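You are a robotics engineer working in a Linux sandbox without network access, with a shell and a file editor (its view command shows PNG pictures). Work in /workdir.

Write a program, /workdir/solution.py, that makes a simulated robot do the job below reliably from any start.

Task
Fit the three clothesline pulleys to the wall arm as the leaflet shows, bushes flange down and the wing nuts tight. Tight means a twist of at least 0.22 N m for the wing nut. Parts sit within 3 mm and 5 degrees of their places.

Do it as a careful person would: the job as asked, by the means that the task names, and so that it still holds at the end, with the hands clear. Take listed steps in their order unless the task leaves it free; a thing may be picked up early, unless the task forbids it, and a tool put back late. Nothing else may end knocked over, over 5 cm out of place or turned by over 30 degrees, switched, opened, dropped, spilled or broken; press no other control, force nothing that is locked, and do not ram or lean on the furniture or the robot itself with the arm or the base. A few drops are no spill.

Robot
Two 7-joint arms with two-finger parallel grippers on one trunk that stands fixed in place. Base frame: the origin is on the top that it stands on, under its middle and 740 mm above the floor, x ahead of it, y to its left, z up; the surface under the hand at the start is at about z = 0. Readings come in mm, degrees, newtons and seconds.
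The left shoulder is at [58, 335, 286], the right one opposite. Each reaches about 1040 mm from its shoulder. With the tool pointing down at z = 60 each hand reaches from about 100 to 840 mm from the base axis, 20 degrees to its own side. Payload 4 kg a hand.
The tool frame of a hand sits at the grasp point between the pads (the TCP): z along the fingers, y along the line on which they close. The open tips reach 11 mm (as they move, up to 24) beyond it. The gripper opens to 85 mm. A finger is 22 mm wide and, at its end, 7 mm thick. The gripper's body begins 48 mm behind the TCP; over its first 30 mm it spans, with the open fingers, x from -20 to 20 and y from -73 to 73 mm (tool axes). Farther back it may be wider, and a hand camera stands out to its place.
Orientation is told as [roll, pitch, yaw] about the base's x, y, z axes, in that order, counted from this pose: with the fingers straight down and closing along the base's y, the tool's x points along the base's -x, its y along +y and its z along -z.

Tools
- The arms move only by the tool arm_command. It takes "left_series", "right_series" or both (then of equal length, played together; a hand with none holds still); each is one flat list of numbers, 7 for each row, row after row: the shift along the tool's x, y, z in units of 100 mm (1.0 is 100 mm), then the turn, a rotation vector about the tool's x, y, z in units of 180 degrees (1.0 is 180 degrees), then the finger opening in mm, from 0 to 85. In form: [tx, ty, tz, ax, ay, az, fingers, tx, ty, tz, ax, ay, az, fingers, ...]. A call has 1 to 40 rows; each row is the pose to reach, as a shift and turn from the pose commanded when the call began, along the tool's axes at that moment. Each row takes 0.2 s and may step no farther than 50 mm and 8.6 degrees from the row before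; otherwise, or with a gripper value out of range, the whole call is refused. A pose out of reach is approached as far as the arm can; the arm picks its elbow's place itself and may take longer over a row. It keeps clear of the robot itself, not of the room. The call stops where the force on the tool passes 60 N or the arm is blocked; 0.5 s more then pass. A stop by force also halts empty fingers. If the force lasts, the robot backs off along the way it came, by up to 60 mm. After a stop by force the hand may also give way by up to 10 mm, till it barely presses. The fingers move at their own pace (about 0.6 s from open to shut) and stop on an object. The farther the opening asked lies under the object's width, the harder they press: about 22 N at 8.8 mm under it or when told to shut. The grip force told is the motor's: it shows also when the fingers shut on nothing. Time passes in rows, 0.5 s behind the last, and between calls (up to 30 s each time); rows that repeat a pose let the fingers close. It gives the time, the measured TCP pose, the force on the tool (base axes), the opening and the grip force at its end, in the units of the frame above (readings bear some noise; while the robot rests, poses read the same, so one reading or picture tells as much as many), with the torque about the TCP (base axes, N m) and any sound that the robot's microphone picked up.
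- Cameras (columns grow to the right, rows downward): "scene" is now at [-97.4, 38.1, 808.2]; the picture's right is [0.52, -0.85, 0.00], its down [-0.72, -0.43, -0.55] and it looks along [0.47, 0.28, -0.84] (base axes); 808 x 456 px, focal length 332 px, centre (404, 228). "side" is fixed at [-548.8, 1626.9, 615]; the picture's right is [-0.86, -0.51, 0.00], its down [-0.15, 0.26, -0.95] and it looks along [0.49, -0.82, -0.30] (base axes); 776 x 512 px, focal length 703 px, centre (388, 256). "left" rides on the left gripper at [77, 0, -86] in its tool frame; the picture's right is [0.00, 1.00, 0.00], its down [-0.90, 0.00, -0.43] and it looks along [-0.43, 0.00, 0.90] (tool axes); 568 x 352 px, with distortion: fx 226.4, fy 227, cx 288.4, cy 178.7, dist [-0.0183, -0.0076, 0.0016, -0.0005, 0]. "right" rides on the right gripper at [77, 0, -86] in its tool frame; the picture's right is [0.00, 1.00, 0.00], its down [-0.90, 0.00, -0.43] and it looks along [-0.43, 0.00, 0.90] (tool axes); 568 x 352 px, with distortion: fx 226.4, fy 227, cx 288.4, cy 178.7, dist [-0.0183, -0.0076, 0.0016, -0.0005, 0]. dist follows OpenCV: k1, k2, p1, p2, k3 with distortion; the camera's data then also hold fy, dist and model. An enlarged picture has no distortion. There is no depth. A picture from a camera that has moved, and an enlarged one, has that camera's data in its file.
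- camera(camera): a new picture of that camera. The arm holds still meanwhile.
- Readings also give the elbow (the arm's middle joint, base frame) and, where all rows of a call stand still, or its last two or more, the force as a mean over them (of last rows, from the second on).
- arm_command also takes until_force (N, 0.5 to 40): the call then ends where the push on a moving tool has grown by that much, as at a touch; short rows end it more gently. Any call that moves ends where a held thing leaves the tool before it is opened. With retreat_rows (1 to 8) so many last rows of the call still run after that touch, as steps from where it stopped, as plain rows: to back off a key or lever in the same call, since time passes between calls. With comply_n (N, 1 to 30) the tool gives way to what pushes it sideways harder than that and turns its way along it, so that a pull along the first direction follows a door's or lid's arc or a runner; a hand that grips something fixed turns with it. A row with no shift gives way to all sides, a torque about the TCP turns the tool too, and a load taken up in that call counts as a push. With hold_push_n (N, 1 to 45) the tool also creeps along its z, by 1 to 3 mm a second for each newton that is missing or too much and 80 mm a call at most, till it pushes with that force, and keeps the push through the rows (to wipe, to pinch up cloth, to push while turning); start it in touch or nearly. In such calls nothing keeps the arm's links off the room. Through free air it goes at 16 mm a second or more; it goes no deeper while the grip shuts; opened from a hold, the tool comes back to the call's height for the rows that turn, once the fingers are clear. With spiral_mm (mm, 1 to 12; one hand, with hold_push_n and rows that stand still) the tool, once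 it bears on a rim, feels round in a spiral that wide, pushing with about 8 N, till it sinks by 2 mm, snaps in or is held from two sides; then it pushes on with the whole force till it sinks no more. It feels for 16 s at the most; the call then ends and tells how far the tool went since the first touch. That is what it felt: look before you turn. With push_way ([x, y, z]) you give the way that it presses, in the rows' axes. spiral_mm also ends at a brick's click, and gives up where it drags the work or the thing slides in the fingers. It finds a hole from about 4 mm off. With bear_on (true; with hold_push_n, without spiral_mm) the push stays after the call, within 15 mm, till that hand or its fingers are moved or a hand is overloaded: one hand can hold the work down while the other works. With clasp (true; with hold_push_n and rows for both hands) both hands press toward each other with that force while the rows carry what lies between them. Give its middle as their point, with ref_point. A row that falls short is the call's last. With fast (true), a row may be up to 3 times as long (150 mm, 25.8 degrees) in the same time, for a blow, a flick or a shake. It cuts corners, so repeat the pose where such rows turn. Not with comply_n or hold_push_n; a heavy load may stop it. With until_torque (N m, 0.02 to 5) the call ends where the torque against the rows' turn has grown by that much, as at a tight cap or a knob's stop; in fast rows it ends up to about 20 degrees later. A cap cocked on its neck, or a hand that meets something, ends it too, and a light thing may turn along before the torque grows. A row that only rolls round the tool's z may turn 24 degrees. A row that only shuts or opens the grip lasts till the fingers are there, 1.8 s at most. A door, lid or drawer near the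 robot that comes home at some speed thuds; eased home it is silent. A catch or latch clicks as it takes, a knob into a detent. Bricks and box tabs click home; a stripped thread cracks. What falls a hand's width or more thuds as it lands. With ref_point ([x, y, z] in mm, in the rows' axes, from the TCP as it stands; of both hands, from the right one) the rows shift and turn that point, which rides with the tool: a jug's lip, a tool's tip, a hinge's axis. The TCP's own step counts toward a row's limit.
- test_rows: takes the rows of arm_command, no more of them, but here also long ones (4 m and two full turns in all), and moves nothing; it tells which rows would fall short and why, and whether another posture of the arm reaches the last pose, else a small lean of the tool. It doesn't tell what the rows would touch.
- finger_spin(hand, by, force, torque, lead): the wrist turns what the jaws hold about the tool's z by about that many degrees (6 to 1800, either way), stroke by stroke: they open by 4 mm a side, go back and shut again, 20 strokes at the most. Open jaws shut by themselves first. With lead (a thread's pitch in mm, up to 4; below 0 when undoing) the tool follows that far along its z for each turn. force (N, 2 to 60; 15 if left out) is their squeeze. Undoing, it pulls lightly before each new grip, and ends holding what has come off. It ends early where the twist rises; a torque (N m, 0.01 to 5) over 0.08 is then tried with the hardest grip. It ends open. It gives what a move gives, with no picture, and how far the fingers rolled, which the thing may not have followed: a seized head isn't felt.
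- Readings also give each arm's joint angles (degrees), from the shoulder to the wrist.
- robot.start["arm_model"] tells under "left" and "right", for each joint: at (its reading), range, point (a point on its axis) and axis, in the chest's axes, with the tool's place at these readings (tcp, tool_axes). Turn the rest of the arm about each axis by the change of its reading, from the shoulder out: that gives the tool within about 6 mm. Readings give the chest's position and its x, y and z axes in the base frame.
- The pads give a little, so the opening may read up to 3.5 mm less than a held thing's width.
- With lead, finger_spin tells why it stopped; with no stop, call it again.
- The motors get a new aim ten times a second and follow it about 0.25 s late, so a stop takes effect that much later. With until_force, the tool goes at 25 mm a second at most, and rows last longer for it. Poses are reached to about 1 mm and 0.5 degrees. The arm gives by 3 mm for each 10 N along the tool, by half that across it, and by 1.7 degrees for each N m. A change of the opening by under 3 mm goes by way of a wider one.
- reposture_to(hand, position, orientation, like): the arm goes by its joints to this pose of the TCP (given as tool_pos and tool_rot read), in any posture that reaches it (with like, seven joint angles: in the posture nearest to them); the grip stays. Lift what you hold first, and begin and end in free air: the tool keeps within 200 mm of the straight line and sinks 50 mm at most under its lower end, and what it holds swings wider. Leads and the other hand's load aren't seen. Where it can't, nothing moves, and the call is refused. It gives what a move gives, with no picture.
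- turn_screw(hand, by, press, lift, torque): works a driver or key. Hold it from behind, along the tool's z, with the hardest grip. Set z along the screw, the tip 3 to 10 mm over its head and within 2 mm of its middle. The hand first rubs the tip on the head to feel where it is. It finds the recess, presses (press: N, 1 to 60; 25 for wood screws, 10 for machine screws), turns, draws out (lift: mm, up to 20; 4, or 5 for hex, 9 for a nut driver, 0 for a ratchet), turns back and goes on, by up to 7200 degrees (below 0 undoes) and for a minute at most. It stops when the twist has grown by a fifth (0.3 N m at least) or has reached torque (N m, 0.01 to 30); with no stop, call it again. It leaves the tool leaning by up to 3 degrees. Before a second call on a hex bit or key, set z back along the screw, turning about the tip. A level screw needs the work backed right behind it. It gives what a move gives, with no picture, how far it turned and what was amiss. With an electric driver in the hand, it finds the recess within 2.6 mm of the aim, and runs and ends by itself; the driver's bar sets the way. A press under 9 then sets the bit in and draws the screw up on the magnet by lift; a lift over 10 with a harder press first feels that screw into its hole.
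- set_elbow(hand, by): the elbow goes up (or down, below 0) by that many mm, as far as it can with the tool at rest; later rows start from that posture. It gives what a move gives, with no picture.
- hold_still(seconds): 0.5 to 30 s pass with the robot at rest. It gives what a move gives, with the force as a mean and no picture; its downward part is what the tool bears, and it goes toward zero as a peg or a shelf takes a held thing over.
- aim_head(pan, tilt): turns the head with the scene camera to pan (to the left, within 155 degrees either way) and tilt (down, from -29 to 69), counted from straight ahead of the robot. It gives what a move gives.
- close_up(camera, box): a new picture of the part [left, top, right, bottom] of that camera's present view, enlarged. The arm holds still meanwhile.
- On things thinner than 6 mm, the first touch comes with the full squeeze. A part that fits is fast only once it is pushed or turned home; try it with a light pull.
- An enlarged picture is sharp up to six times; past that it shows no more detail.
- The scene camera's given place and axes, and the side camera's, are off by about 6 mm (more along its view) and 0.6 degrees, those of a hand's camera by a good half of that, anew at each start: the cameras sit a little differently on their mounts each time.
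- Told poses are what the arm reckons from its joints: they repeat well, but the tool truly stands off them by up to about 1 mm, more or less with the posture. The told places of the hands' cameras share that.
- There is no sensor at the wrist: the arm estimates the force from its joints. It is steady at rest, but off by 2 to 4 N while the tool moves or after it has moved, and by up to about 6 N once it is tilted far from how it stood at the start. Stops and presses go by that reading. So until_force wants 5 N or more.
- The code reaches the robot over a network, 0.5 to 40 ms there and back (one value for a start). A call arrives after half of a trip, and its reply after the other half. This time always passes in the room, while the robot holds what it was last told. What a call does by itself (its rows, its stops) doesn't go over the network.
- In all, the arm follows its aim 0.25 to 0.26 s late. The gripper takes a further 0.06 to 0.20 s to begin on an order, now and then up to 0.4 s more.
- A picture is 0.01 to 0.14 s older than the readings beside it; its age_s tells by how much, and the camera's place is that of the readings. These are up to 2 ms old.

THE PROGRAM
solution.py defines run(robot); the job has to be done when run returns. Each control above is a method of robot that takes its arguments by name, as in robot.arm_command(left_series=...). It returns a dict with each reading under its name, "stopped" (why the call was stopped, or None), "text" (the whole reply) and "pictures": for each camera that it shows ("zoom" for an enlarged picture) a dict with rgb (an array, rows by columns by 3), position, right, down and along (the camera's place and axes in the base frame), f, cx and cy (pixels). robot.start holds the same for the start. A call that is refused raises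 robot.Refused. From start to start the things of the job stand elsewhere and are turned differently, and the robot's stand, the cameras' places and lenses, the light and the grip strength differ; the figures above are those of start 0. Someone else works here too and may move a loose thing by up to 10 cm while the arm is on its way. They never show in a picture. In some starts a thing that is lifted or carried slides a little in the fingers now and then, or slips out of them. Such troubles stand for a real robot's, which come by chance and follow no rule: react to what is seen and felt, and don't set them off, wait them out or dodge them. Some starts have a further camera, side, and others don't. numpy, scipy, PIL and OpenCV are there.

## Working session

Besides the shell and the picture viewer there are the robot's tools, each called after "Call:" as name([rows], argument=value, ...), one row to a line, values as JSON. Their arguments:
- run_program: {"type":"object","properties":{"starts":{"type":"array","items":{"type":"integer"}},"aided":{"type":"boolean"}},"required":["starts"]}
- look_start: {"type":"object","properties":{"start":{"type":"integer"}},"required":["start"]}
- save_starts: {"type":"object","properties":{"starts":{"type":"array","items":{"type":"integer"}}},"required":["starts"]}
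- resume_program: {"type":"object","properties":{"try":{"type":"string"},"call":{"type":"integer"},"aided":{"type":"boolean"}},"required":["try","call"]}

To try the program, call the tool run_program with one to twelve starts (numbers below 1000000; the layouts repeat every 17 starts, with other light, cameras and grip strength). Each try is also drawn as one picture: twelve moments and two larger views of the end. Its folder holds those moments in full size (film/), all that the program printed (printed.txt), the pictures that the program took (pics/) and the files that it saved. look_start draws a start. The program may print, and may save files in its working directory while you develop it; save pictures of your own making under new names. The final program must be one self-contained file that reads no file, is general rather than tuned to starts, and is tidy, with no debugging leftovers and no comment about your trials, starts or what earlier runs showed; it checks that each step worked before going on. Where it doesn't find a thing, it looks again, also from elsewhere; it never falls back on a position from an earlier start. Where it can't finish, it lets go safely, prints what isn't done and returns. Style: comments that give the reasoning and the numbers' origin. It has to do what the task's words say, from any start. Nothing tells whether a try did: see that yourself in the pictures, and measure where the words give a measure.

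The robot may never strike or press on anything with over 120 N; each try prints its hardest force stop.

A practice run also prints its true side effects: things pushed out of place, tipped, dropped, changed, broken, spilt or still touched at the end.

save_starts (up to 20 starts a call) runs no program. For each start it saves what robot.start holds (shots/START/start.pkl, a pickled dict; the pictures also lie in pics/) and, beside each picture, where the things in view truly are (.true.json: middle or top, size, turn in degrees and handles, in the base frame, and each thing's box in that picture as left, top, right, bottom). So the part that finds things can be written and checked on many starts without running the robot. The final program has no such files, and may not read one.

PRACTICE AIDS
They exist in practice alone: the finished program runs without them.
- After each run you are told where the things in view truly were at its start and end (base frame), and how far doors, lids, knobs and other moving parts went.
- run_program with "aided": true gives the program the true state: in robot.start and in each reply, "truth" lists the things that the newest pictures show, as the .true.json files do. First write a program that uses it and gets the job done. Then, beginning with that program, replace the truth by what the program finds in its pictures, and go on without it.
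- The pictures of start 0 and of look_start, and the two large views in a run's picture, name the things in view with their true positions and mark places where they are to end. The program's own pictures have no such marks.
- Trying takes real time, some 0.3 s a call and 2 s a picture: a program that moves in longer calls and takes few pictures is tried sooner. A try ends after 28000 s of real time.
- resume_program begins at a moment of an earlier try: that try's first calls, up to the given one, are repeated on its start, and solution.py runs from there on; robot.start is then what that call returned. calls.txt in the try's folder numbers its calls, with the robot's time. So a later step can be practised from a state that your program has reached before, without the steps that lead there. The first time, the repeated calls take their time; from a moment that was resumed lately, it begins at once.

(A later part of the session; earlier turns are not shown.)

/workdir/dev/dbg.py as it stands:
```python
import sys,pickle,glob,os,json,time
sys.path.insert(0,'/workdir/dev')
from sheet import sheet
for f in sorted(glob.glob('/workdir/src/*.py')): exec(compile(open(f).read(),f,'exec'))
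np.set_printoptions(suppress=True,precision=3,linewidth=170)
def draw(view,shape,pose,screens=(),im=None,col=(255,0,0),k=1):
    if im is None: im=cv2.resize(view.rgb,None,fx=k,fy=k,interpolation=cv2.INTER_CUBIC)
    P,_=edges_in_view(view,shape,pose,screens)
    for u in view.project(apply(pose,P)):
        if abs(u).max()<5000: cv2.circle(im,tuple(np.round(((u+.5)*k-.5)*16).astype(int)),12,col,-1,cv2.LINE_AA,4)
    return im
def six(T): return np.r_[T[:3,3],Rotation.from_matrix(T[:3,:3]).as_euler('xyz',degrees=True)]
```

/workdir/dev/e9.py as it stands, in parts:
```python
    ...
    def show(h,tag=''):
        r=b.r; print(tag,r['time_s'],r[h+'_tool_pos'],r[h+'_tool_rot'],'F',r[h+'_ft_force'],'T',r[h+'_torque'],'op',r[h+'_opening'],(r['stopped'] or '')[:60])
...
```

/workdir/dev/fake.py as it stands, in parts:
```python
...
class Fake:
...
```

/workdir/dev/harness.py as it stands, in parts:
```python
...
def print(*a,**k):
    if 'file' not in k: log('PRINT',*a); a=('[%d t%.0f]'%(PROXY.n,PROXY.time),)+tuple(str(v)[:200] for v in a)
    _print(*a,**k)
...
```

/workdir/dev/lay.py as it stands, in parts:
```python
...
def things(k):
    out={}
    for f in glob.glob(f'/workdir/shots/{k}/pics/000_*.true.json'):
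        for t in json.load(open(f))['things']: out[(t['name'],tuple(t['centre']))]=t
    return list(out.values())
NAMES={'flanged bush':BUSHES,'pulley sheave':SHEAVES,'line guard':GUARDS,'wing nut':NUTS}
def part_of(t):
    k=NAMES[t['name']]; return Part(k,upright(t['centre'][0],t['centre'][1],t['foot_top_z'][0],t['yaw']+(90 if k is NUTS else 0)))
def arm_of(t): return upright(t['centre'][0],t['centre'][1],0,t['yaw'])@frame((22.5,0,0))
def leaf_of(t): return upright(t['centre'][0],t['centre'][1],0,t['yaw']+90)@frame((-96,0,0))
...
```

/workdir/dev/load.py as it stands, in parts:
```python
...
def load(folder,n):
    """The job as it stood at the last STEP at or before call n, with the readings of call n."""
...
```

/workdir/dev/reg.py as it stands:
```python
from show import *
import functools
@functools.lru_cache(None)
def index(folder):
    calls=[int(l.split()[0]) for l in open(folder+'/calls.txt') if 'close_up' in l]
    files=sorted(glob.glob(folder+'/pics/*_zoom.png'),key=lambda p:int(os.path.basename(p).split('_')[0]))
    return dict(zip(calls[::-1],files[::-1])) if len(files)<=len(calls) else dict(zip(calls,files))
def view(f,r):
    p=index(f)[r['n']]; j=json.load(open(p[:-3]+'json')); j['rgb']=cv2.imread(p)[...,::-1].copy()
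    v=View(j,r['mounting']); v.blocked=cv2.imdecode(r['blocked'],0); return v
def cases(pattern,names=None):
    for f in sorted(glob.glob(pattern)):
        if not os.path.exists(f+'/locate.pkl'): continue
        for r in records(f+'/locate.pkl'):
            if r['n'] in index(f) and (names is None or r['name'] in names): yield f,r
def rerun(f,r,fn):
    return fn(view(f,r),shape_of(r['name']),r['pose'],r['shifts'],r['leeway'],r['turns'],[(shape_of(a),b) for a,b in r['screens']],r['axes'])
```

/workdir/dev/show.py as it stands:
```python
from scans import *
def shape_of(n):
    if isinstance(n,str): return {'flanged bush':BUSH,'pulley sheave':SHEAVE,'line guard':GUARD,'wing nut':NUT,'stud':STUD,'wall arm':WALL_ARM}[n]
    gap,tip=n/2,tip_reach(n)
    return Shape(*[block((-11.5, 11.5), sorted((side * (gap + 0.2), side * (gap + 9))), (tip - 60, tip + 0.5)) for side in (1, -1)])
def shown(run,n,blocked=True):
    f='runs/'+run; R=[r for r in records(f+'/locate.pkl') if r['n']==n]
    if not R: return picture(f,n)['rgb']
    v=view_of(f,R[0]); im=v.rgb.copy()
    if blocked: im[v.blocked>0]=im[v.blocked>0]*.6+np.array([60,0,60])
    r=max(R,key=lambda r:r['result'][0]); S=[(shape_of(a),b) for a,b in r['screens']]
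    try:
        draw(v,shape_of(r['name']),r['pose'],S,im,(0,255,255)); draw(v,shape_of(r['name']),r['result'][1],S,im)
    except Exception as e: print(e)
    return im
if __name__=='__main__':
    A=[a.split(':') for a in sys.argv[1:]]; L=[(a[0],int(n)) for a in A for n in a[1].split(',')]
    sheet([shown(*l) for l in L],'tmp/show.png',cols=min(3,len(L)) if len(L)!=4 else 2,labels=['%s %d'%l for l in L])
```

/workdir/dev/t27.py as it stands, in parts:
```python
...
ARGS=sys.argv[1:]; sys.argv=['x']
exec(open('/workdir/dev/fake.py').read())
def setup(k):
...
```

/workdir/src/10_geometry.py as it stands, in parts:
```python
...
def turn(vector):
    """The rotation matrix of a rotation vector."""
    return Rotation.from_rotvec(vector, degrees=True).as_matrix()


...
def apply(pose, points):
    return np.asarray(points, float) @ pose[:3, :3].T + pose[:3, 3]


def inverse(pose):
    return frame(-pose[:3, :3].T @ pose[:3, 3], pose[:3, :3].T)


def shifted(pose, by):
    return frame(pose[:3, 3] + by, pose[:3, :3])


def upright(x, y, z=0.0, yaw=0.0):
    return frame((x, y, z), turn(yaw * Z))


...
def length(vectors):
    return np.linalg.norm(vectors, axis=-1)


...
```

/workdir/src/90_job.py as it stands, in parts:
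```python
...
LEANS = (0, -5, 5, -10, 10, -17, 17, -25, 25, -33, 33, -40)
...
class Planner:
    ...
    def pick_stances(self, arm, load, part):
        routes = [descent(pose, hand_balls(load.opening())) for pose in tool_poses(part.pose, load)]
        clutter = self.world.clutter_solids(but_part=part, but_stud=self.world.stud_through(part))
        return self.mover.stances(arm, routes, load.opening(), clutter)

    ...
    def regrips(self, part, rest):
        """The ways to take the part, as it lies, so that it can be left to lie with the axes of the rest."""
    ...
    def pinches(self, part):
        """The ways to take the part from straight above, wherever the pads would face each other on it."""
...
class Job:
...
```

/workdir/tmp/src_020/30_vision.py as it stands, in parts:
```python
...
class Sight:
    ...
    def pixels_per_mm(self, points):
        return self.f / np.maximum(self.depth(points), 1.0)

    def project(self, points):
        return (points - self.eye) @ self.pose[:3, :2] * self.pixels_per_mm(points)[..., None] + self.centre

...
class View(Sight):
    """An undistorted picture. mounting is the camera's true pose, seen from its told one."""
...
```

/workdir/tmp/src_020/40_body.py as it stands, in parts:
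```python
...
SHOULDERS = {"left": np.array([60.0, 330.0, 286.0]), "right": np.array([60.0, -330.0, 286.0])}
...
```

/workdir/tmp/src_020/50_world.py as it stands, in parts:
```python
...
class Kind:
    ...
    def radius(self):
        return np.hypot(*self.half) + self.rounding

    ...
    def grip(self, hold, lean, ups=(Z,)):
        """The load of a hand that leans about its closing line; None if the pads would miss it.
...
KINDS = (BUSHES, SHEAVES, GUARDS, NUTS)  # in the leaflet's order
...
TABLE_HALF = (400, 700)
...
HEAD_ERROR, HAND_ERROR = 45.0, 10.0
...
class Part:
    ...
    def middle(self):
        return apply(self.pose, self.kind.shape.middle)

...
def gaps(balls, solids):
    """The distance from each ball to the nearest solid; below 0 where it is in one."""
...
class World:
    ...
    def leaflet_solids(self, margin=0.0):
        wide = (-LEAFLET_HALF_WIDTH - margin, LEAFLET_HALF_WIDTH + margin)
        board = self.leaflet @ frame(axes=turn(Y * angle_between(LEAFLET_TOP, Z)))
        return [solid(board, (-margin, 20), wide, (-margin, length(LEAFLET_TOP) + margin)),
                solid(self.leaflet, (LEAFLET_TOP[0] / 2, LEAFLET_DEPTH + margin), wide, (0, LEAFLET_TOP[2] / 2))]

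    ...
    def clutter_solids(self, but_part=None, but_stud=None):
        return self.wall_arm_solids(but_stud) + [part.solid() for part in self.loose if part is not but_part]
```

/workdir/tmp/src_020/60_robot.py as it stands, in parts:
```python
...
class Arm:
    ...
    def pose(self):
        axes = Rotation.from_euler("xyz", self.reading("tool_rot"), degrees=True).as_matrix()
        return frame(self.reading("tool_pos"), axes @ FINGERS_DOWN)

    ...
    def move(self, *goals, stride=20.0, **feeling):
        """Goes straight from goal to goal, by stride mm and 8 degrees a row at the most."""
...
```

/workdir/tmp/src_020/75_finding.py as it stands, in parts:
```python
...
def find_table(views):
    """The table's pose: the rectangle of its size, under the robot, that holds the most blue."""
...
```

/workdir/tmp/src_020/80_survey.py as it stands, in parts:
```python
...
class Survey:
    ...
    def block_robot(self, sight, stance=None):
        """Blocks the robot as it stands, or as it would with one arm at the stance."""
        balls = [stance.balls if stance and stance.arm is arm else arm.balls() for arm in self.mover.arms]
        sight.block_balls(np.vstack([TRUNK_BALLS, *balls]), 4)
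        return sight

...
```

View /workdir/runs/021_start111/film.png

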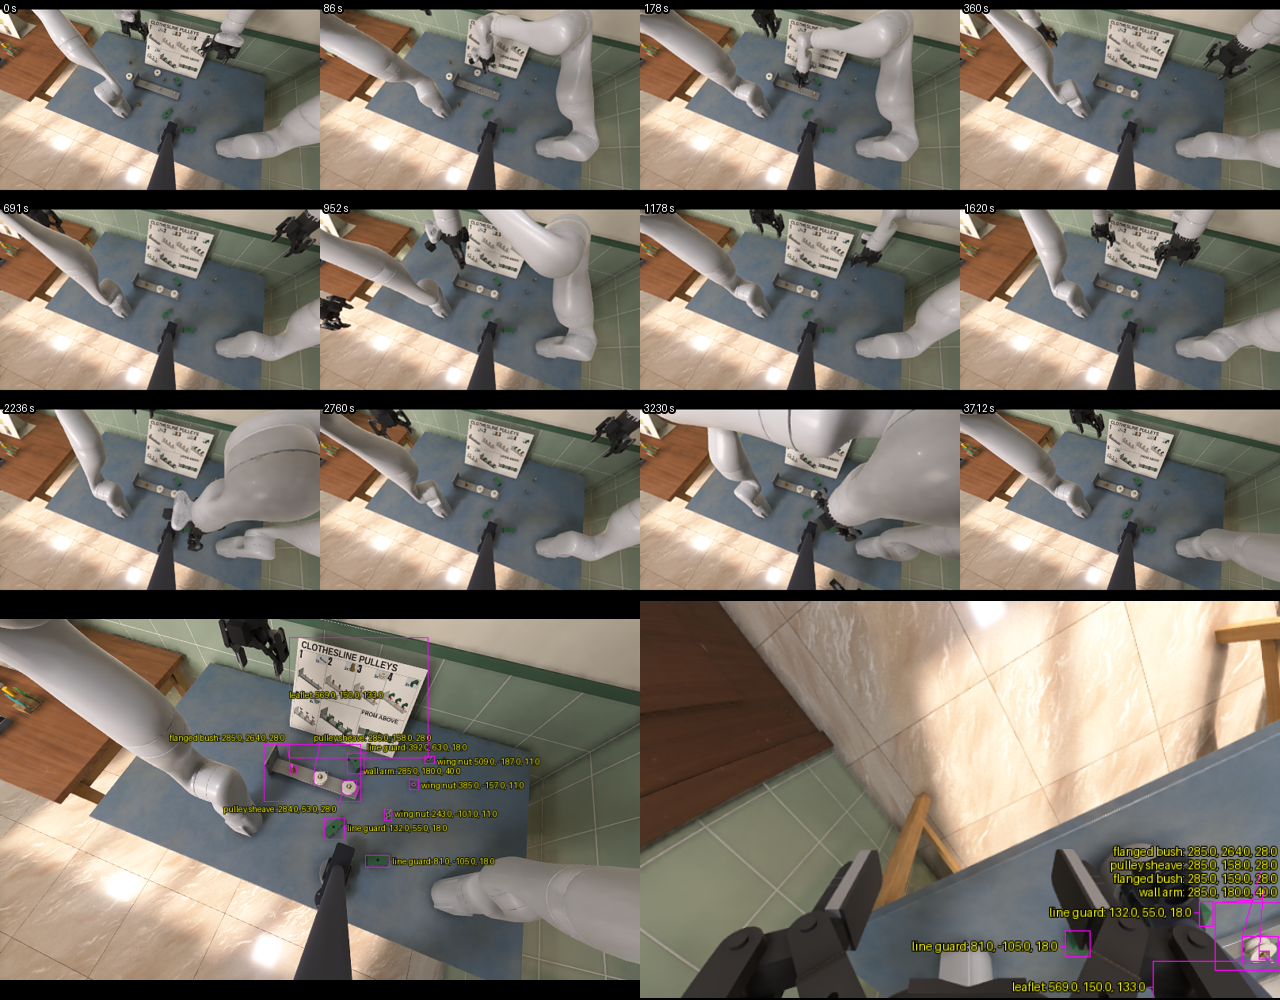

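```bash
cd /workdir; ls runs/021_start111 runs/021_start111/film; sed -n 150,260p runs/021_start111/calls.txt | cut -c1-150; ls runs/021_start111/pics | wc -l
```

```text
runs/021_start111:
calls.txt
film
film.png
pics
printed.txt
solution.py

runs/021_start111/film:
00_0s.png
01_86s.png
02_178s.png
03_360s.png
04_691s.png
05_952s.png
06_1178s.png
07_1620s.png
08_2236s.png
09_2760s.png
10_3230s.png
11_3712s.png
150 233.1 s arm_command
151 235.6 s arm_command
152 243.1 s reposture_to
153 246.1 s reposture_to
154 247.1 s hold_still
155 247.2 s close_up
156 247.2 s close_up
157 247.3 s close_up
158 247.4 s close_up
159 250.7 s arm_command
160 251.7 s hold_still
161 255.8 s arm_command
162 257.2 s arm_command
163 259.1 s arm_command
164 260.1 s hold_still
165 260.1 s close_up
166 262.3 s reposture_to
167 264.8 s reposture_to
168 267.2 s reposture_to
169 268.2 s hold_still
170 268.2 s close_up
171 268.3 s close_up
172 272.9 s arm_command
173 274.2 s arm_command
174 276.1 s arm_command
175 278.3 s arm_command
176 284.0 s reposture_to
177 285.0 s hold_still
178 285.0 s close_up
179 285.1 s close_up
180 285.9 s close_up
181 286.7 s close_up
182 287.5 s close_up
183 288.3 s close_up
184 292.6 s reposture_to
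185 295.6 s reposture_to
186 298.6 s reposture_to
187 299.6 s hold_still
188 299.6 s close_up
189 305.2 s reposture_to
190 306.3 s hold_still
191 306.3 s close_up
192 306.4 s close_up
193 307.2 s close_up
194 308.0 s close_up
195 308.8 s close_up
196 309.6 s close_up
197 310.4 s close_up
198 316.8 s reposture_to
199 320.5 s reposture_to
200 321.5 s hold_still
201 321.6 s close_up
202 321.6 s close_up
203 322.2 s close_up
204 328.6 s reposture_to
205 329.7 s hold_still
206 329.7 s close_up
207 329.7 s close_up
208 334.9 s reposture_to
209 337.2 s reposture_to
210 341.2 s reposture_to
211 342.2 s hold_still
212 342.2 s close_up
213 342.2 s close_up
214 343.1 s close_up
215 350.0 s reposture_to
216 351.1 s hold_still
217 351.1 s close_up
218 351.1 s close_up
219 351.9 s close_up
220 357.9 s reposture_to
221 359.6 s reposture_to
222 362.1 s reposture_to
223 364.6 s reposture_to
224 365.6 s hold_still
225 365.6 s close_up
226 365.7 s close_up
227 366.5 s close_up
228 373.1 s reposture_to
229 376.6 s reposture_to
230 379.3 s reposture_to
231 381.9 s reposture_to
232 382.9 s hold_still
233 382.9 s close_up
234 383.0 s close_up
235 383.9 s close_up
236 384.8 s close_up
237 385.7 s close_up
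238 386.2 s close_up
239 390.8 s reposture_to
240 391.8 s hold_still
241 391.8 s close_up
242 391.9 s close_up
243 392.8 s close_up
244 396.4 s reposture_to
245 397.4 s hold_still
246 397.4 s close_up
247 397.5 s close_up
248 398.3 s close_up
249 402.2 s reposture_to
250 403.3 s arm_command
251 404.4 s hold_still
252 404.4 s close_up
253 409.3 s reposture_to
254 410.3 s hold_still
255 410.4 s close_up
256 410.4 s close_up
257 411.2 s close_up
258 412.2 s close_up
259 419.0 s reposture_to
260 420.0 s hold_still
2214
```

```bash
cd /workdir && cat > dev/near.py <<'E'
import sys,json,glob,os,cv2,numpy as np
# pictures of a run in which a given place is in view, the nearest first
f=sys.argv[1]; P=np.array(eval(sys.argv[2]),float); lo=int(sys.argv[3]); out=[]
for p in glob.glob('runs/'+f+'/pics/*_zoom.json'):
    n=int(os.path.basename(p).split('_')[0])
    if n<lo: continue
    j=json.load(open(p)); d=P-j['position']; z=d@j['along']
    if z<=0: continue
    u=np.array([d@j['right'],d@j['down']])/z*j['f']+(j['cx'],j['cy'])
    if 20<u[0]<548 and 20<u[1]<330: out.append((n,round(j['f']),np.round(j['position']).astype(int).tolist(),u.round().astype(int).tolist(),p[:-4]+'png'))
out.sort()
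seen=set(); sel=[]
for o in out:
    k=(o[1]>300,tuple(np.array(o[2])//30))
    if k not in seen: seen.add(k); sel.append(o); print(o[:4])
ims=[]
for o in sel[:int(sys.argv[4])]:
    im=cv2.resize(cv2.imread(o[4]),(568,352)); cv2.circle(im,tuple(o[3]),4,(0,0,255),1); cv2.putText(im,str(o[0]),(4,18),0,.6,(0,255,255),2); ims.append(im)
while len(ims)%3: ims.append(ims[0]*0)
cv2.imwrite('tmp/show.png',np.vstack([np.hstack(ims[i:i+3]) for i in range(0,len(ims),3)]))
E
python3 dev/near.py 021_start111 "(96,373,18)" 150 9
```

```text
(176, 201, [390, 449, 193], [262, 292])
(184, 201, [284, 120, 212], [417, 261])
(200, 573, [152, 530, 146], [373, 325])
(201, 201, [152, 530, 146], [319, 158])
(209, 201, [78, 656, 466], [213, 181])
(224, 201, [207, 41, 465], [169, 173])
(235, 201, [512, 469, 465], [410, 205])
(247, 201, [230, 304, 464], [213, 67])
(261, 201, [31, 214, 464], [204, 81])
(278, 201, [383, 483, 465], [280, 212])
(293, 201, [416, 331, 465], [274, 216])
(295, 1346, [416, 331, 465], [377, 249])
(310, 201, [156, -283, 466], [461, 245])
(312, 1166, [156, -283, 466], [32, 259])
(322, 201, [443, 437, 466], [477, 27])
(329, 201, [406, -185, 465], [455, 244])
(350, 201, [191, 821, 466], [297, 254])
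(363, 201, [230, 304, 304], [168, 57])
(381, 201, [284, 250, 464], [218, 156])
(390, 201, [207, -39, 464], [76, 84])
(400, 201, [508, 102, 464], [223, 253])
(426, 201, [226, 31, 464], [234, 220])
(434, 201, [513, -192, 464], [224, 299])
(453, 201, [-177, 555, 465], [210, 196])
(488, 201, [384, 181, 466], [270, 223])
(491, 1346, [384, 181, 466], [345, 187])
(535, 201, [406, 847, 465], [124, 223])
(549, 201, [567, 332, 466], [275, 258])
(557, 201, [18, -289, 466], [90, 230])
(619, 201, [213, 618, 466], [208, 172])
(632, 201, [-249, -228, 464], [395, 286])
(652, 201, [136, 210, 464], [372, 87])
(670, 201, [519, -116, 464], [30, 166])
(673, 201, [117, 801, 466], [168, 207])
(687, 201, [155, 284, 465], [301, 20])
(767, 201, [-60, 634, 465], [213, 189])
(789, 201, [376, 257, 466], [182, 162])
(802, 201, [519, 546, 466], [281, 255])
(873, 201, [386, 59, 464], [65, 52])
(920, 201, [155, -283, 306], [517, 297])
(926, 201, [386, -56, 466], [271, 268])
(986, 201, [84, 581, 465], [394, 35])
(1020, 201, [411, 16, 306], [67, 235])
(1021, 1000, [411, 16, 306], [257, 202])
(1024, 201, [316, 130, 466], [174, 166])
(1037, 1315, [376, 257, 466], [326, 269])
(1077, 201, [267, 474, 465], [389, 63])
(1092, 201, [307, 289, 465], [177, 24])
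(1157, 201, [310, 733, 466], [163, 199])
(1225, 201, [508, -99, 466], [92, 217])
(1246, 201, [378, -396, 464], [252, 324])
(1261, 201, [320, 526, 466], [201, 165])
(1333, 201, [-112, 268, 465], [362, 161])
(1373, 201, [290, 605, 466], [289, 211])
(1435, 201, [207, 622, 466], [378, 165])
(1493, 201, [377, 406, 465], [365, 179])
(1494, 1342, [377, 406, 465], [415, 175])
(1573, 201, [316, -129, 464], [118, 211])
(1575, 1226, [316, -129, 464], [439, 214])
(1804, 1177, [508, -100, 465], [409, 208])
(1809, 201, [246, -103, 465], [127, 199])
(1877, 201, [245, 767, 466], [424, 193])
(1891, 201, [-24, 567, 466], [404, 22])
(1905, 201, [-112, -266, 466], [471, 244])
(1922, 201, [-249, 434, 465], [202, 201])
```

View /workdir/tmp/show.png

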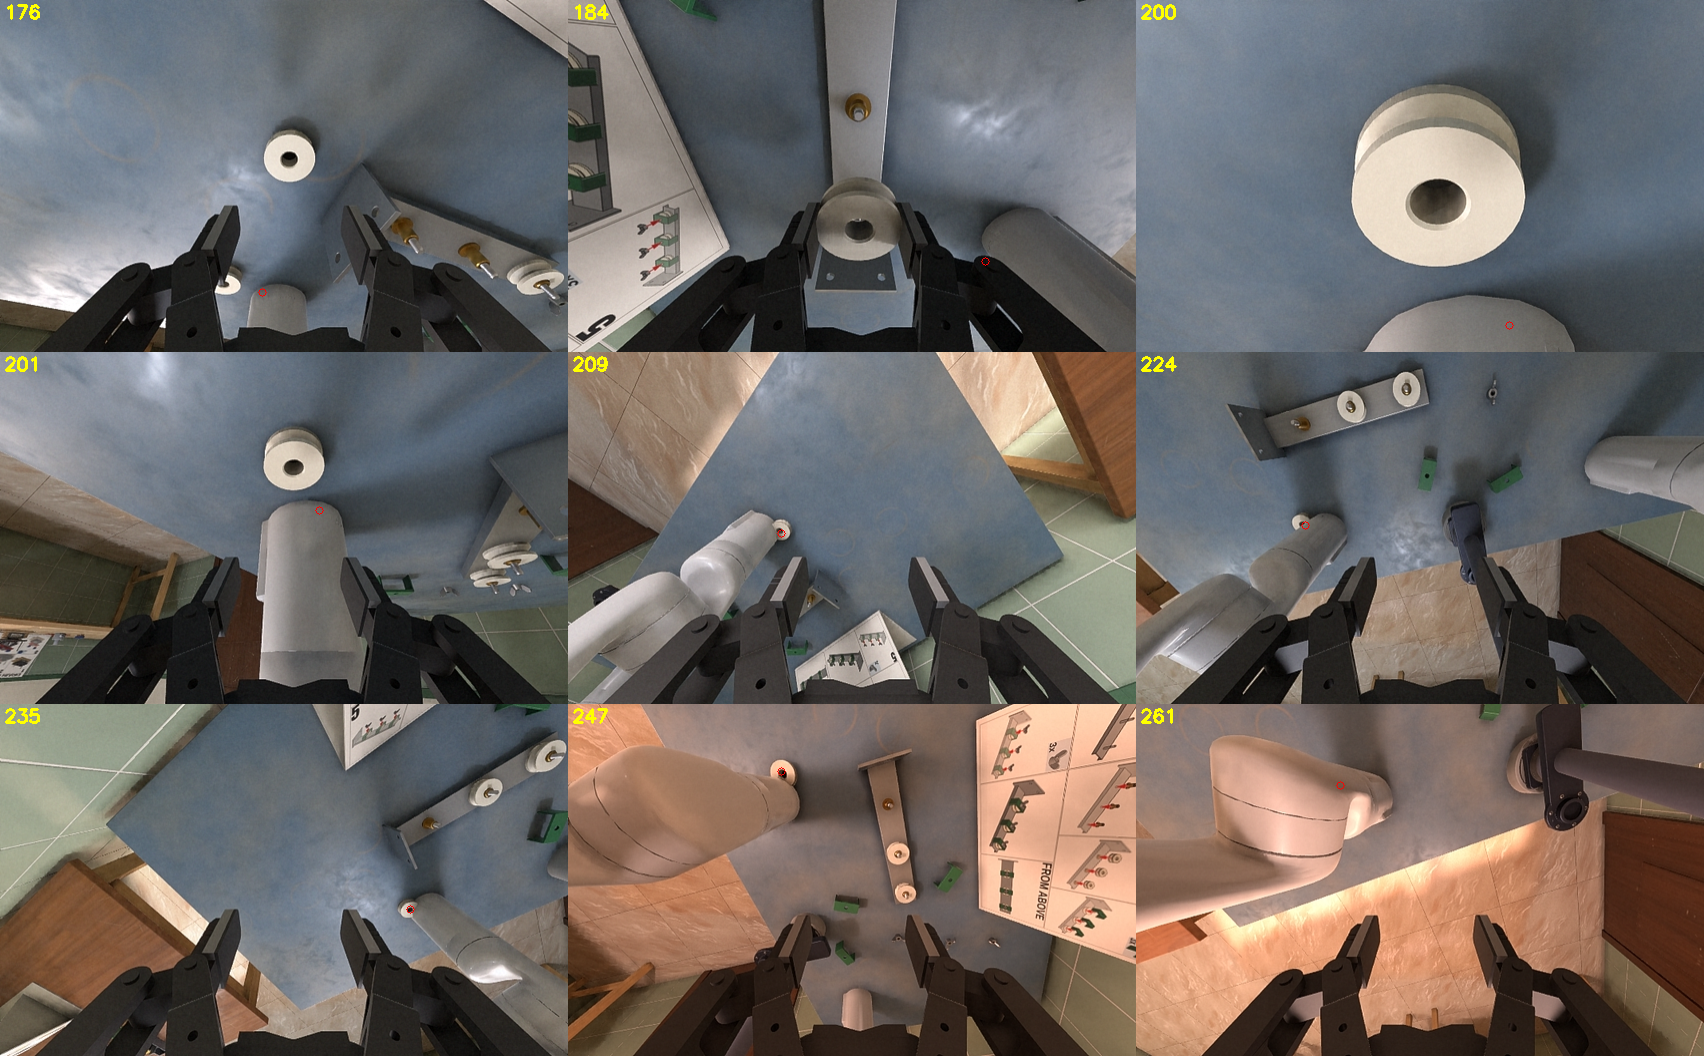

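```bash
cd /workdir && cat dev/lay.py; cat > dev/t39.py <<'E'
import sys,json,glob,numpy as np
# moves by the other person: a part on the table that is elsewhere in the next truth, with no hold between
for f in sorted(glob.glob('runs/0[12]*_*')):
    try: C=[json.loads(l) for l in open(f+'/calls.jsonl')]
    except Exception: continue
    import pickle
    k=int(f.split('start')[-1])%17
    T0=json.load(open(f'shots/{k}/pics/000_scene.true.json')) if 0 else None
    known={}
    for c in C:
        for t in c['r'].get('truth') or []:
            if t['name'] in('wall arm','leaflet') or t['foot_top_z'][0]>1 or t['tilt']>1: continue
            L=known.setdefault(t['name'],[]); p=np.array(t['centre'][:2])
            if not any(np.hypot(*(p-q))<4 for q,_,_ in L):
                near=[(round(np.hypot(*(p-q))),(p-q).tolist(),q.tolist()) for q,y,n in L if np.hypot(*(p-q))<125 and abs((t['yaw']-y+180)%360-180)<12]
                if len(L)>=3 and near: print(f[5:],c['n'],t['name'],min(near))
                L.append((p,t['yaw'],c['n']))
E
python3 dev/t39.py
```

```text
exec(open('/workdir/dev/dbg.py').read())
def things(k):
    out={}
    for f in glob.glob(f'/workdir/shots/{k}/pics/000_*.true.json'):
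        for t in json.load(open(f))['things']: out[(t['name'],tuple(t['centre']))]=t
    return list(out.values())
NAMES={'flanged bush':BUSHES,'pulley sheave':SHEAVES,'line guard':GUARDS,'wing nut':NUTS}
def part_of(t):
    k=NAMES[t['name']]; return Part(k,upright(t['centre'][0],t['centre'][1],t['foot_top_z'][0],t['yaw']+(90 if k is NUTS else 0)))
def arm_of(t): return upright(t['centre'][0],t['centre'][1],0,t['yaw'])@frame((22.5,0,0))
def leaf_of(t): return upright(t['centre'][0],t['centre'][1],0,t['yaw']+90)@frame((-96,0,0))
if __name__=='__main__':
    ims=[]
    for k in range(17):
        im=np.full((300,420,3),255,np.uint8); px=lambda p:(int(250-p[1]/4),int(250-p[0]/4))
        T=things(k); n=0
        for t in T:
            if t['name'] in NAMES:
                n+=1
                cv2.circle(im,px(t['centre']),{'f':3,'p':6,'l':7,'w':4}[t['name'][0]],{'f':(255,120,0),'p':(150,150,150),'l':(0,150,0),'w':(0,0,255)}[t['name'][0]],-1)
            if t['name']=='wall arm':
                W=arm_of(t); cv2.line(im,px(apply(W,[-185,0,0])),px(apply(W,[140,0,0])),(200,200,200),12); cv2.line(im,px(apply(W,[-185,-45,0])),px(apply(W,[-185,45,0])),(0,0,0),2)
                for x in STUD_X: cv2.circle(im,px(apply(W,[x,0,0])),2,(0,0,0),-1)
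            if t['name']=='leaflet':
                L=leaf_of(t); cv2.polylines(im,[np.array([px(apply(L,p)) for p in([0,-210,0],[0,210,0],[193,210,0],[193,-210,0])])],True,(0,0,0),1)
        for h in SHOULDERS: cv2.circle(im,px(SHOULDERS[h]),12,(255,0,0),1); cv2.circle(im,px(SHOULDERS[h]),60,(255,200,200),1); cv2.circle(im,px(SHOULDERS[h]),180,(255,200,200),1)
        cv2.circle(im,px([0,0]),12,(0,0,0),1); ims.append(im); print(k,n,[t['name'] for t in T if t['name'] not in NAMES and t['name'] not in('wall arm','leaflet')])
    sheet(ims,'/workdir/tmp/a.png',5,w=330)
015_start5 101 flanged bush (18, [17.0, 5.0], [61.0, 435.0])
015_start5 118 flanged bush (120, [-45.0, -111.0], [324.0, 391.0])
015_start9 68 flanged bush (63, [-8.0, -62.0], [379.0, 161.0])
016_start13 133 pulley sheave (64, [-39.0, 51.0], [414.0, 308.0])
016_start5 229 pulley sheave (64, [-3.0, -64.0], [355.0, 295.0])
017_start0 51 flanged bush (77, [-45.0, -63.0], [507.0, 620.0])
017_start1 485 line guard (90, [-90.0, -2.0], [178.0, 151.0])
017_start11 67 flanged bush (4, [1.0, -4.0], [582.0, 406.0])
017_start11 434 line guard (119, [-66.0, 99.0], [277.0, 41.0])
017_start13 145 flanged bush (10, [5.0, 9.0], [155.0, 221.0])
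017_start14 336 pulley sheave (102, [-45.0, 92.0], [365.0, 95.0])
017_start16 76 flanged bush (105, [30.0, -101.0], [365.0, 466.0])
017_start16 214 pulley sheave (57, [16.0, -55.0], [435.0, 423.0])
017_start16 576 wing nut (111, [66.0, 89.0], [278.0, 66.0])
017_start16 633 wing nut (83, [-81.0, 17.0], [441.0, 160.0])
017_start3 313 pulley sheave (74, [36.0, -65.0], [251.0, 316.0])
017_start5 214 flanged bush (6, [-5.0, 3.0], [278.0, 259.0])
017_start5 549 line guard (11, [-10.0, 4.0], [196.0, 49.0])
017_start6 195 flanged bush (53, [21.0, -49.0], [198.0, 406.0])
017_start7 248 pulley sheave (72, [24.0, 68.0], [229.0, 651.0])
017_start7 472 line guard (81, [-63.0, 51.0], [367.0, 108.0])
017_start7 543 line guard (45, [45.0, 2.0], [304.0, 159.0])
017_start7 677 wing nut (95, [-94.0, -10.0], [359.0, 169.0])
017_start8 142 flanged bush (50, [26.0, 43.0], [220.0, 238.0])
019_start19 189 line guard (54, [39.0, 38.0], [355.0, -46.0])
019_start25 198 line guard (84, [78.0, 30.0], [226.0, -225.0])
019_start27 105 flanged bush (59, [54.0, 23.0], [102.0, 466.0])
019_start28 109 pulley sheave (64, [45.0, -46.0], [420.0, 379.0])
019_start33 73 flanged bush (59, [44.0, -40.0], [167.0, 652.0])
020_start34 174 pulley sheave (79, [-30.0, -73.0], [348.0, 453.0])
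020_start40 69 flanged bush (66, [9.0, -65.0], [255.0, 433.0])
020_start43 107 flanged bush (7, [6.0, 4.0], [132.0, 256.0])
020_start43 143 pulley sheave (86, [-16.0, -84.0], [418.0, 229.0])
020_start46 67 flanged bush (69, [-69.0, -4.0], [348.0, 525.0])
020_start49 213 line guard (88, [25.0, -84.0], [227.0, -10.0])
020_start49 214 line guard (7, [2.0, -7.0], [252.0, -94.0])
```

```bash
cd /workdir && cat > dev/t40.py <<'E'
import sys
exec(open('/workdir/dev/fake.py').read())
def world_of(k):
    rb=Fake(k); job=Job(rb); w=job.world; T=things(k)
    w.loose=[part_of(t) for t in T if t['name'] in NAMES]
    for p in w.loose:
        if not p.kind.period: p.pose=upright(*p.pose[:2,3])
    w.wall_arm=arm_of([t for t in T if t['name']=='wall arm'][0]); w.leaflet=leaf_of([t for t in T if t['name']=='leaflet'][0]); w.doubt=HAND_ERROR; w.wall_arm_sure=True
    sv=job.survey; v=sv.block_robot(View(rb.start['pictures']['scene'])); w.table=find_table([v])[1]
    for a in job.arms: a.camera.calibrated=True; a.move(shifted(a.aim,Z*(372-a.aim[2,3])))
    return job
@lru_cache(None)
def loads(kind): return [l for l in (kind.grip(kind.holds[0],a) for a in LEANS) if l]
def can(job,part):
    p=job.planner
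    if any(p.pick_stances(a,l,part) for l in loads(part.kind) for a in job.arms): return 'o'
    if p.regrips(part,part.kind.rests[0]): return 'r'
    if p.regrips(part,part.kind.rests[1]): return 's'
    if p.pinches(part): return 'p'
    return '#'
if sys.argv[0].endswith('t40.py'):
    rng=np.random.default_rng(1)
    for k in map(int,sys.argv[1:]):
        job=world_of(k); w=job.world; out=[]
        for part in list(w.loose):
            home=part.pose.copy(); res=''
            for _ in range(200):
                if len(res)==12: break
                part.pose=shifted(home,turn(rng.uniform(0,360)*Z)@X*rng.uniform(50,100))
                b=np.r_[part.middle(),part.kind.radius()+8]
                if gaps(b,w.clutter_solids(but_part=part)+w.leaflet_solids())<0 or np.any(abs(apply(inverse(w.table),part.middle())[:2])>np.subtract(TABLE_HALF,40)): continue
                c=can(job,part); res+=c
                if c=='#': out.append('%s%s>%s'%(part.kind.name[0],home[:2,3].round().astype(int),part.pose[:2,3].round().astype(int)))
            part.pose=home
        print(k,len(out),'of',144,' '.join(out),flush=True)
E
(timeout 570 python3 dev/t40.py 0 2 4 6 8 10 12 14 16 > tmp/a.txt 2>&1 & timeout 570 python3 dev/t40.py 1 3 5 7 9 11 13 15 > tmp/b.txt 2>&1; wait; cat tmp/a.txt tmp/b.txt)
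```

```text
0 6 of 144 b[142 301]>[102 332] b[142 301]>[ 79 360] b[142 301]>[ 84 285] g[596 -91]>[662 -56] g[596 -91]>[ 664 -106] g[596 -91]>[657 -30]
2 5 of 144 g[121  99]>[107  34] g[121  99]>[94 27] s[156 234]>[ 70 271] s[156 234]>[100 284] w[409 104]>[461 129]
4 8 of 144 g[ 30 118]>[75 33] g[ 30 118]>[32 36] w[ -74 -143]>[-64 -48] w[ -74 -143]>[-92 -46] w[ -74 -143]>[-51 -56] w[  42 -210]>[  13 -260] w[  42 -210]>[  45 -289] w[  42 -210]>[   1 -290]
6 0 of 144 
8 2 of 144 b[632 473]>[667 536] b[632 473]>[675 447]
10 0 of 144 
12 3 of 144 s[199 317]>[112 310] w[118 -90]>[ 97 -19] w[118 -90]>[ 60 -59]
14 5 of 144 w[ 552 -165]>[585 -92] w[ 552 -165]>[592 -98] w[ 72 -85]>[62  2] w[ 72 -85]>[75 -8] w[ 72 -85]>[  1 -38]
16 3 of 144 w[118 248]>[101 303] w[118 248]>[ 47 281] w[118 248]>[ 92 296]
1 1 of 144 s[171 364]>[ 79 386]
3 0 of 144 
5 9 of 144 b[ 61 435]>[ 82 382] b[ 61 435]>[ 75 347] b[ 61 435]>[ 91 378] g[196  49]>[101  23] s[217 331]>[120 329] g[ 114 -222]>[  73 -302] g[ 114 -222]>[  77 -257] g[ 114 -222]>[  74 -309] g[ 114 -222]>[  42 -258]
7 0 of 144 
9 17 of 144 b[433 467]>[400 538] b[433 467]>[513 457] b[433 467]>[406 522] g[132  55]>[91 24] g[132  55]>[104 -11] g[132  55]>[33 59] g[132  55]>[58 -6] g[132  55]>[51 13] b[132 256]>[ 86 300] s[ 97 428]>[ 57 348] s[ 97 428]>[111 369] s[ 97 428]>[103 340] s[ 97 428]>[ 83 359] g[  81 -105]>[ 57 -39] g[  81 -105]>[ 63 -28] g[  81 -105]>[ 29 -60] w[ 509 -187]>[ 559 -107]
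11 4 of 144 s[115 205]>[ 69 266] w[132 -33]>[ 38 -25] w[132 -33]>[ 59 -47] w[132 -33]>[41 -2]
13 18 of 144 b[ 92 229]>[ 57 276] b[ 92 229]>[ 57 274] b[ 92 229]>[ 35 290] b[ 92 229]>[ 35 273] s[152 306]>[ 95 281] s[152 306]>[ 68 330] s[152 306]>[ 60 318] s[152 306]>[ 98 343] b[ 54 460]>[ 68 384] s[105  61]>[26 25] s[105  61]>[47 55] s[105  61]>[15 27] b[401 498]>[380 569] g[  46 -101]>[ 44 -40] g[  46 -101]>[ 11 -35] g[  46 -101]>[ 80 -35] g[  46 -101]>[ 25 -42] g[  46 -101]>[ 83 -57]
15 0 of 144 
```

```bash
cd /workdir && cat > dev/t41.py <<'E'
import sys
exec(open('/workdir/dev/t40.py').read())
job=world_of(6); w=job.world; w.loose=[]; print('table',six(w.table) if 'six' in globals() else w.table[:3,3])
what=sys.argv[1]; c={'ped':SHOULDERS['left'][:2],'mast':np.zeros(2)}[what]
for kind in KINDS:
    for yaw in ((0,45,90) if kind.period else [0]):
        row=[]
        for b in ((-135,-90,-45,0,45,90,135) if what=='ped' else (-135,-90,-45,0,45,90,135)):
            last=None
            for r in range(130,40,-5):
                part=Part(kind,upright(*(c+r*(turn(b*Z)@X)[:2]),0,b+yaw)); w.loose=[part]; k=can(job,part)
                if k=='#': break
                last='%3d%s'%(r,k)
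            row.append(last or '  --')
        print(what,kind.name.ljust(8),'%2d'%yaw,' '.join(row),flush=True)
E
python3 - <<'E'
import pickle,numpy as np
s=pickle.load(open('/workdir/shots/0/start.pkl','rb'))
m=s['arm_model']['left']
print(m if not isinstance(m,dict) else {k:(v[:2] if k=='joints' else v) for k,v in m.items()})
E
(timeout 570 python3 dev/t41.py ped > tmp/a.txt 2>&1 & timeout 570 python3 dev/t41.py mast > tmp/b.txt 2>&1; wait; cat tmp/a.txt tmp/b.txt)
```

```text
{'at': [-26.52, 34.24, -69.68, 81.36, 32.0, 85.91, 138.07], 'range': [[-175.0, 175.0], [-126.0, 126.0], [-175.0, 175.0], [2.0, 145.0], [-175.0, 175.0], [-117.0, 117.0], [-175.0, 175.0]], 'point': [[60.0, 330.0, -128.3], [57.6, 334.8, 0.0], [160.7, 393.4, 174.0], [263.2, 442.0, 351.2], [414.7, 299.2, 340.2], [493.4, 228.6, 332.9], [493.7, 228.4, 165.5]], 'axis': [[0.0, 0.0, -1.0], [-0.4465, 0.8948, 0.0], [0.5035, 0.2512, 0.8267], [0.5386, 0.6569, -0.5277], [0.7436, -0.6651, -0.069], [0.6667, 0.7453, 0.0011], [0.0025, -0.0007, -1.0]], 'slides': [False, False, False, False, False, False, False], 'tcp': [494.0, 228.3, 23.4], 'tool_axes': [[-1.0, -0.0019, -0.0025], [-0.0019, 1.0, -0.0007], [0.0025, -0.0007, -1.0]]}
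table [340. 160.   0.   0.   0.   0.]
ped bush      0  65s  65s  65s  65s  65s  65s  65s
ped sheave    0  65o  65o  65o  65o  65o  65o  65o
ped guard     0  55s  55s  55s  55s  55s  55s  55s
ped guard    45  90r  90r  90r  90r  90r  90r  90r
ped guard    90  70r  70r  70r  70r  70r  70r  70r
ped wing nut  0  70o  70o  70o  70o  70o  70o  70o
ped wing nut 45  85r  85r  85r  85r  85r  85r  85r
ped wing nut 90  70r  70r  70r  70r  70r  70r  70r
table [340. 160.   0.   0.   0.   0.]
mast bush      0  80s  80o  80s 105s  80s  80o  80s
mast sheave    0  90o  70o  90o 100o  90o  70o  90o
mast guard     0 110r  65o  95s  75s  95s  65o 110r
mast guard    45 100s  85p  95r 130r 100p  80p  95r
mast guard    90 100r  75r  95r 110r  95r  75r 100r
mast wing nut  0 105o  75o  95r 105o  95r  75o 105o
mast wing nut 45 100o  85p  95r 130r 100o  85p  90r
mast wing nut 90  95r  80r  90r 110r  90r  80r  95r
```

```bash
cd /workdir && cat > dev/t42.py <<'E'
from reg import *
def pic(f,n):
    p='runs/%s/pics/%03d_zoom.png'%(f,n); j=json.load(open(p[:-3]+'json')); j['rgb']=cv2.imread(p)[...,::-1].copy(); return View(j)
def ring(c,r,z): a=np.linspace(0,2*np.pi,60); return np.c_[c[0]+r*np.cos(a),c[1]+r*np.sin(a),z+0*a]
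def crop(v,c,R,rings,tag):
    u=v.project(np.array(c,float)); h=int(R*v.pixels_per_mm(np.array(c,float))); S=420/(2*h)
    M=np.array([[S,0,210-S*u[0]],[0,S,210-S*u[1]]]); im=cv2.warpAffine(v.rgb[...,::-1].copy(),M,(420,420),flags=cv2.INTER_CUBIC); im=np.uint8(255*(im/255.)**.7)
    for P in rings:
        for q in v.project(P)*S+M[:,2]: cv2.circle(im,tuple(int(x) for x in q),1,(0,0,255),-1)
    cv2.putText(im,tag,(4,18),0,.6,(0,255,255),2); return im
if sys.argv[0].endswith('t42.py'):
    f='021_start111'; ims=[]
    for n in (201,209,224,247): ims.append(crop(pic(f,n),(60,330,70),130,[ring((60,330),46,z) for z in (0,156)],str(n)))
    V=[]
    for p in glob.glob('runs/%s/pics/*_zoom.json'%f):
        j=json.load(open(p)); d=-np.array(j['position'])+(0,0,40); z=d@j['along']
        if z>0 and j['f']<300:
            u=np.array([d@j['right'],d@j['down']])/z*j['f']+(j['cx'],j['cy'])
            if 60<u[0]<500 and 40<u[1]<200: V.append((length(d),int(os.path.basename(p).split('_')[0]),j['position']))
    V.sort(); sel=[]
    for d,n,p in V:
        if all(length(np.subtract(p,q))>170 for _,q in sel): sel.append((n,p))
    for n,p in sel[:8]: ims.append(crop(pic(f,n),(0,0,40),130,[ring((0,0),56,z) for z in (0,40)],'%d %s'%(n,np.round(p).astype(int))))
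    cv2.imwrite('tmp/show.png',np.vstack([np.hstack(ims[i:i+4]) for i in range(0,12,4)]))
E
python3 dev/t42.py
```

```text
Traceback (most recent call last):
  File "/workdir/dev/t42.py", line 24, in <module>
    cv2.imwrite('tmp/show.png',np.vstack([np.hstack(ims[i:i+4]) for i in range(0,12,4)]))
                               ~~~~~~~~~^^^^^^^^^^^^^^^^^^^^^^^^^^^^^^^^^^^^^^^^^^^^^^^^
ValueError: all the input array dimensions except for the concatenation axis must match exactly, but along dimension 1, the array at index 0 has size 1680 and the array at index 2 has size 840
```

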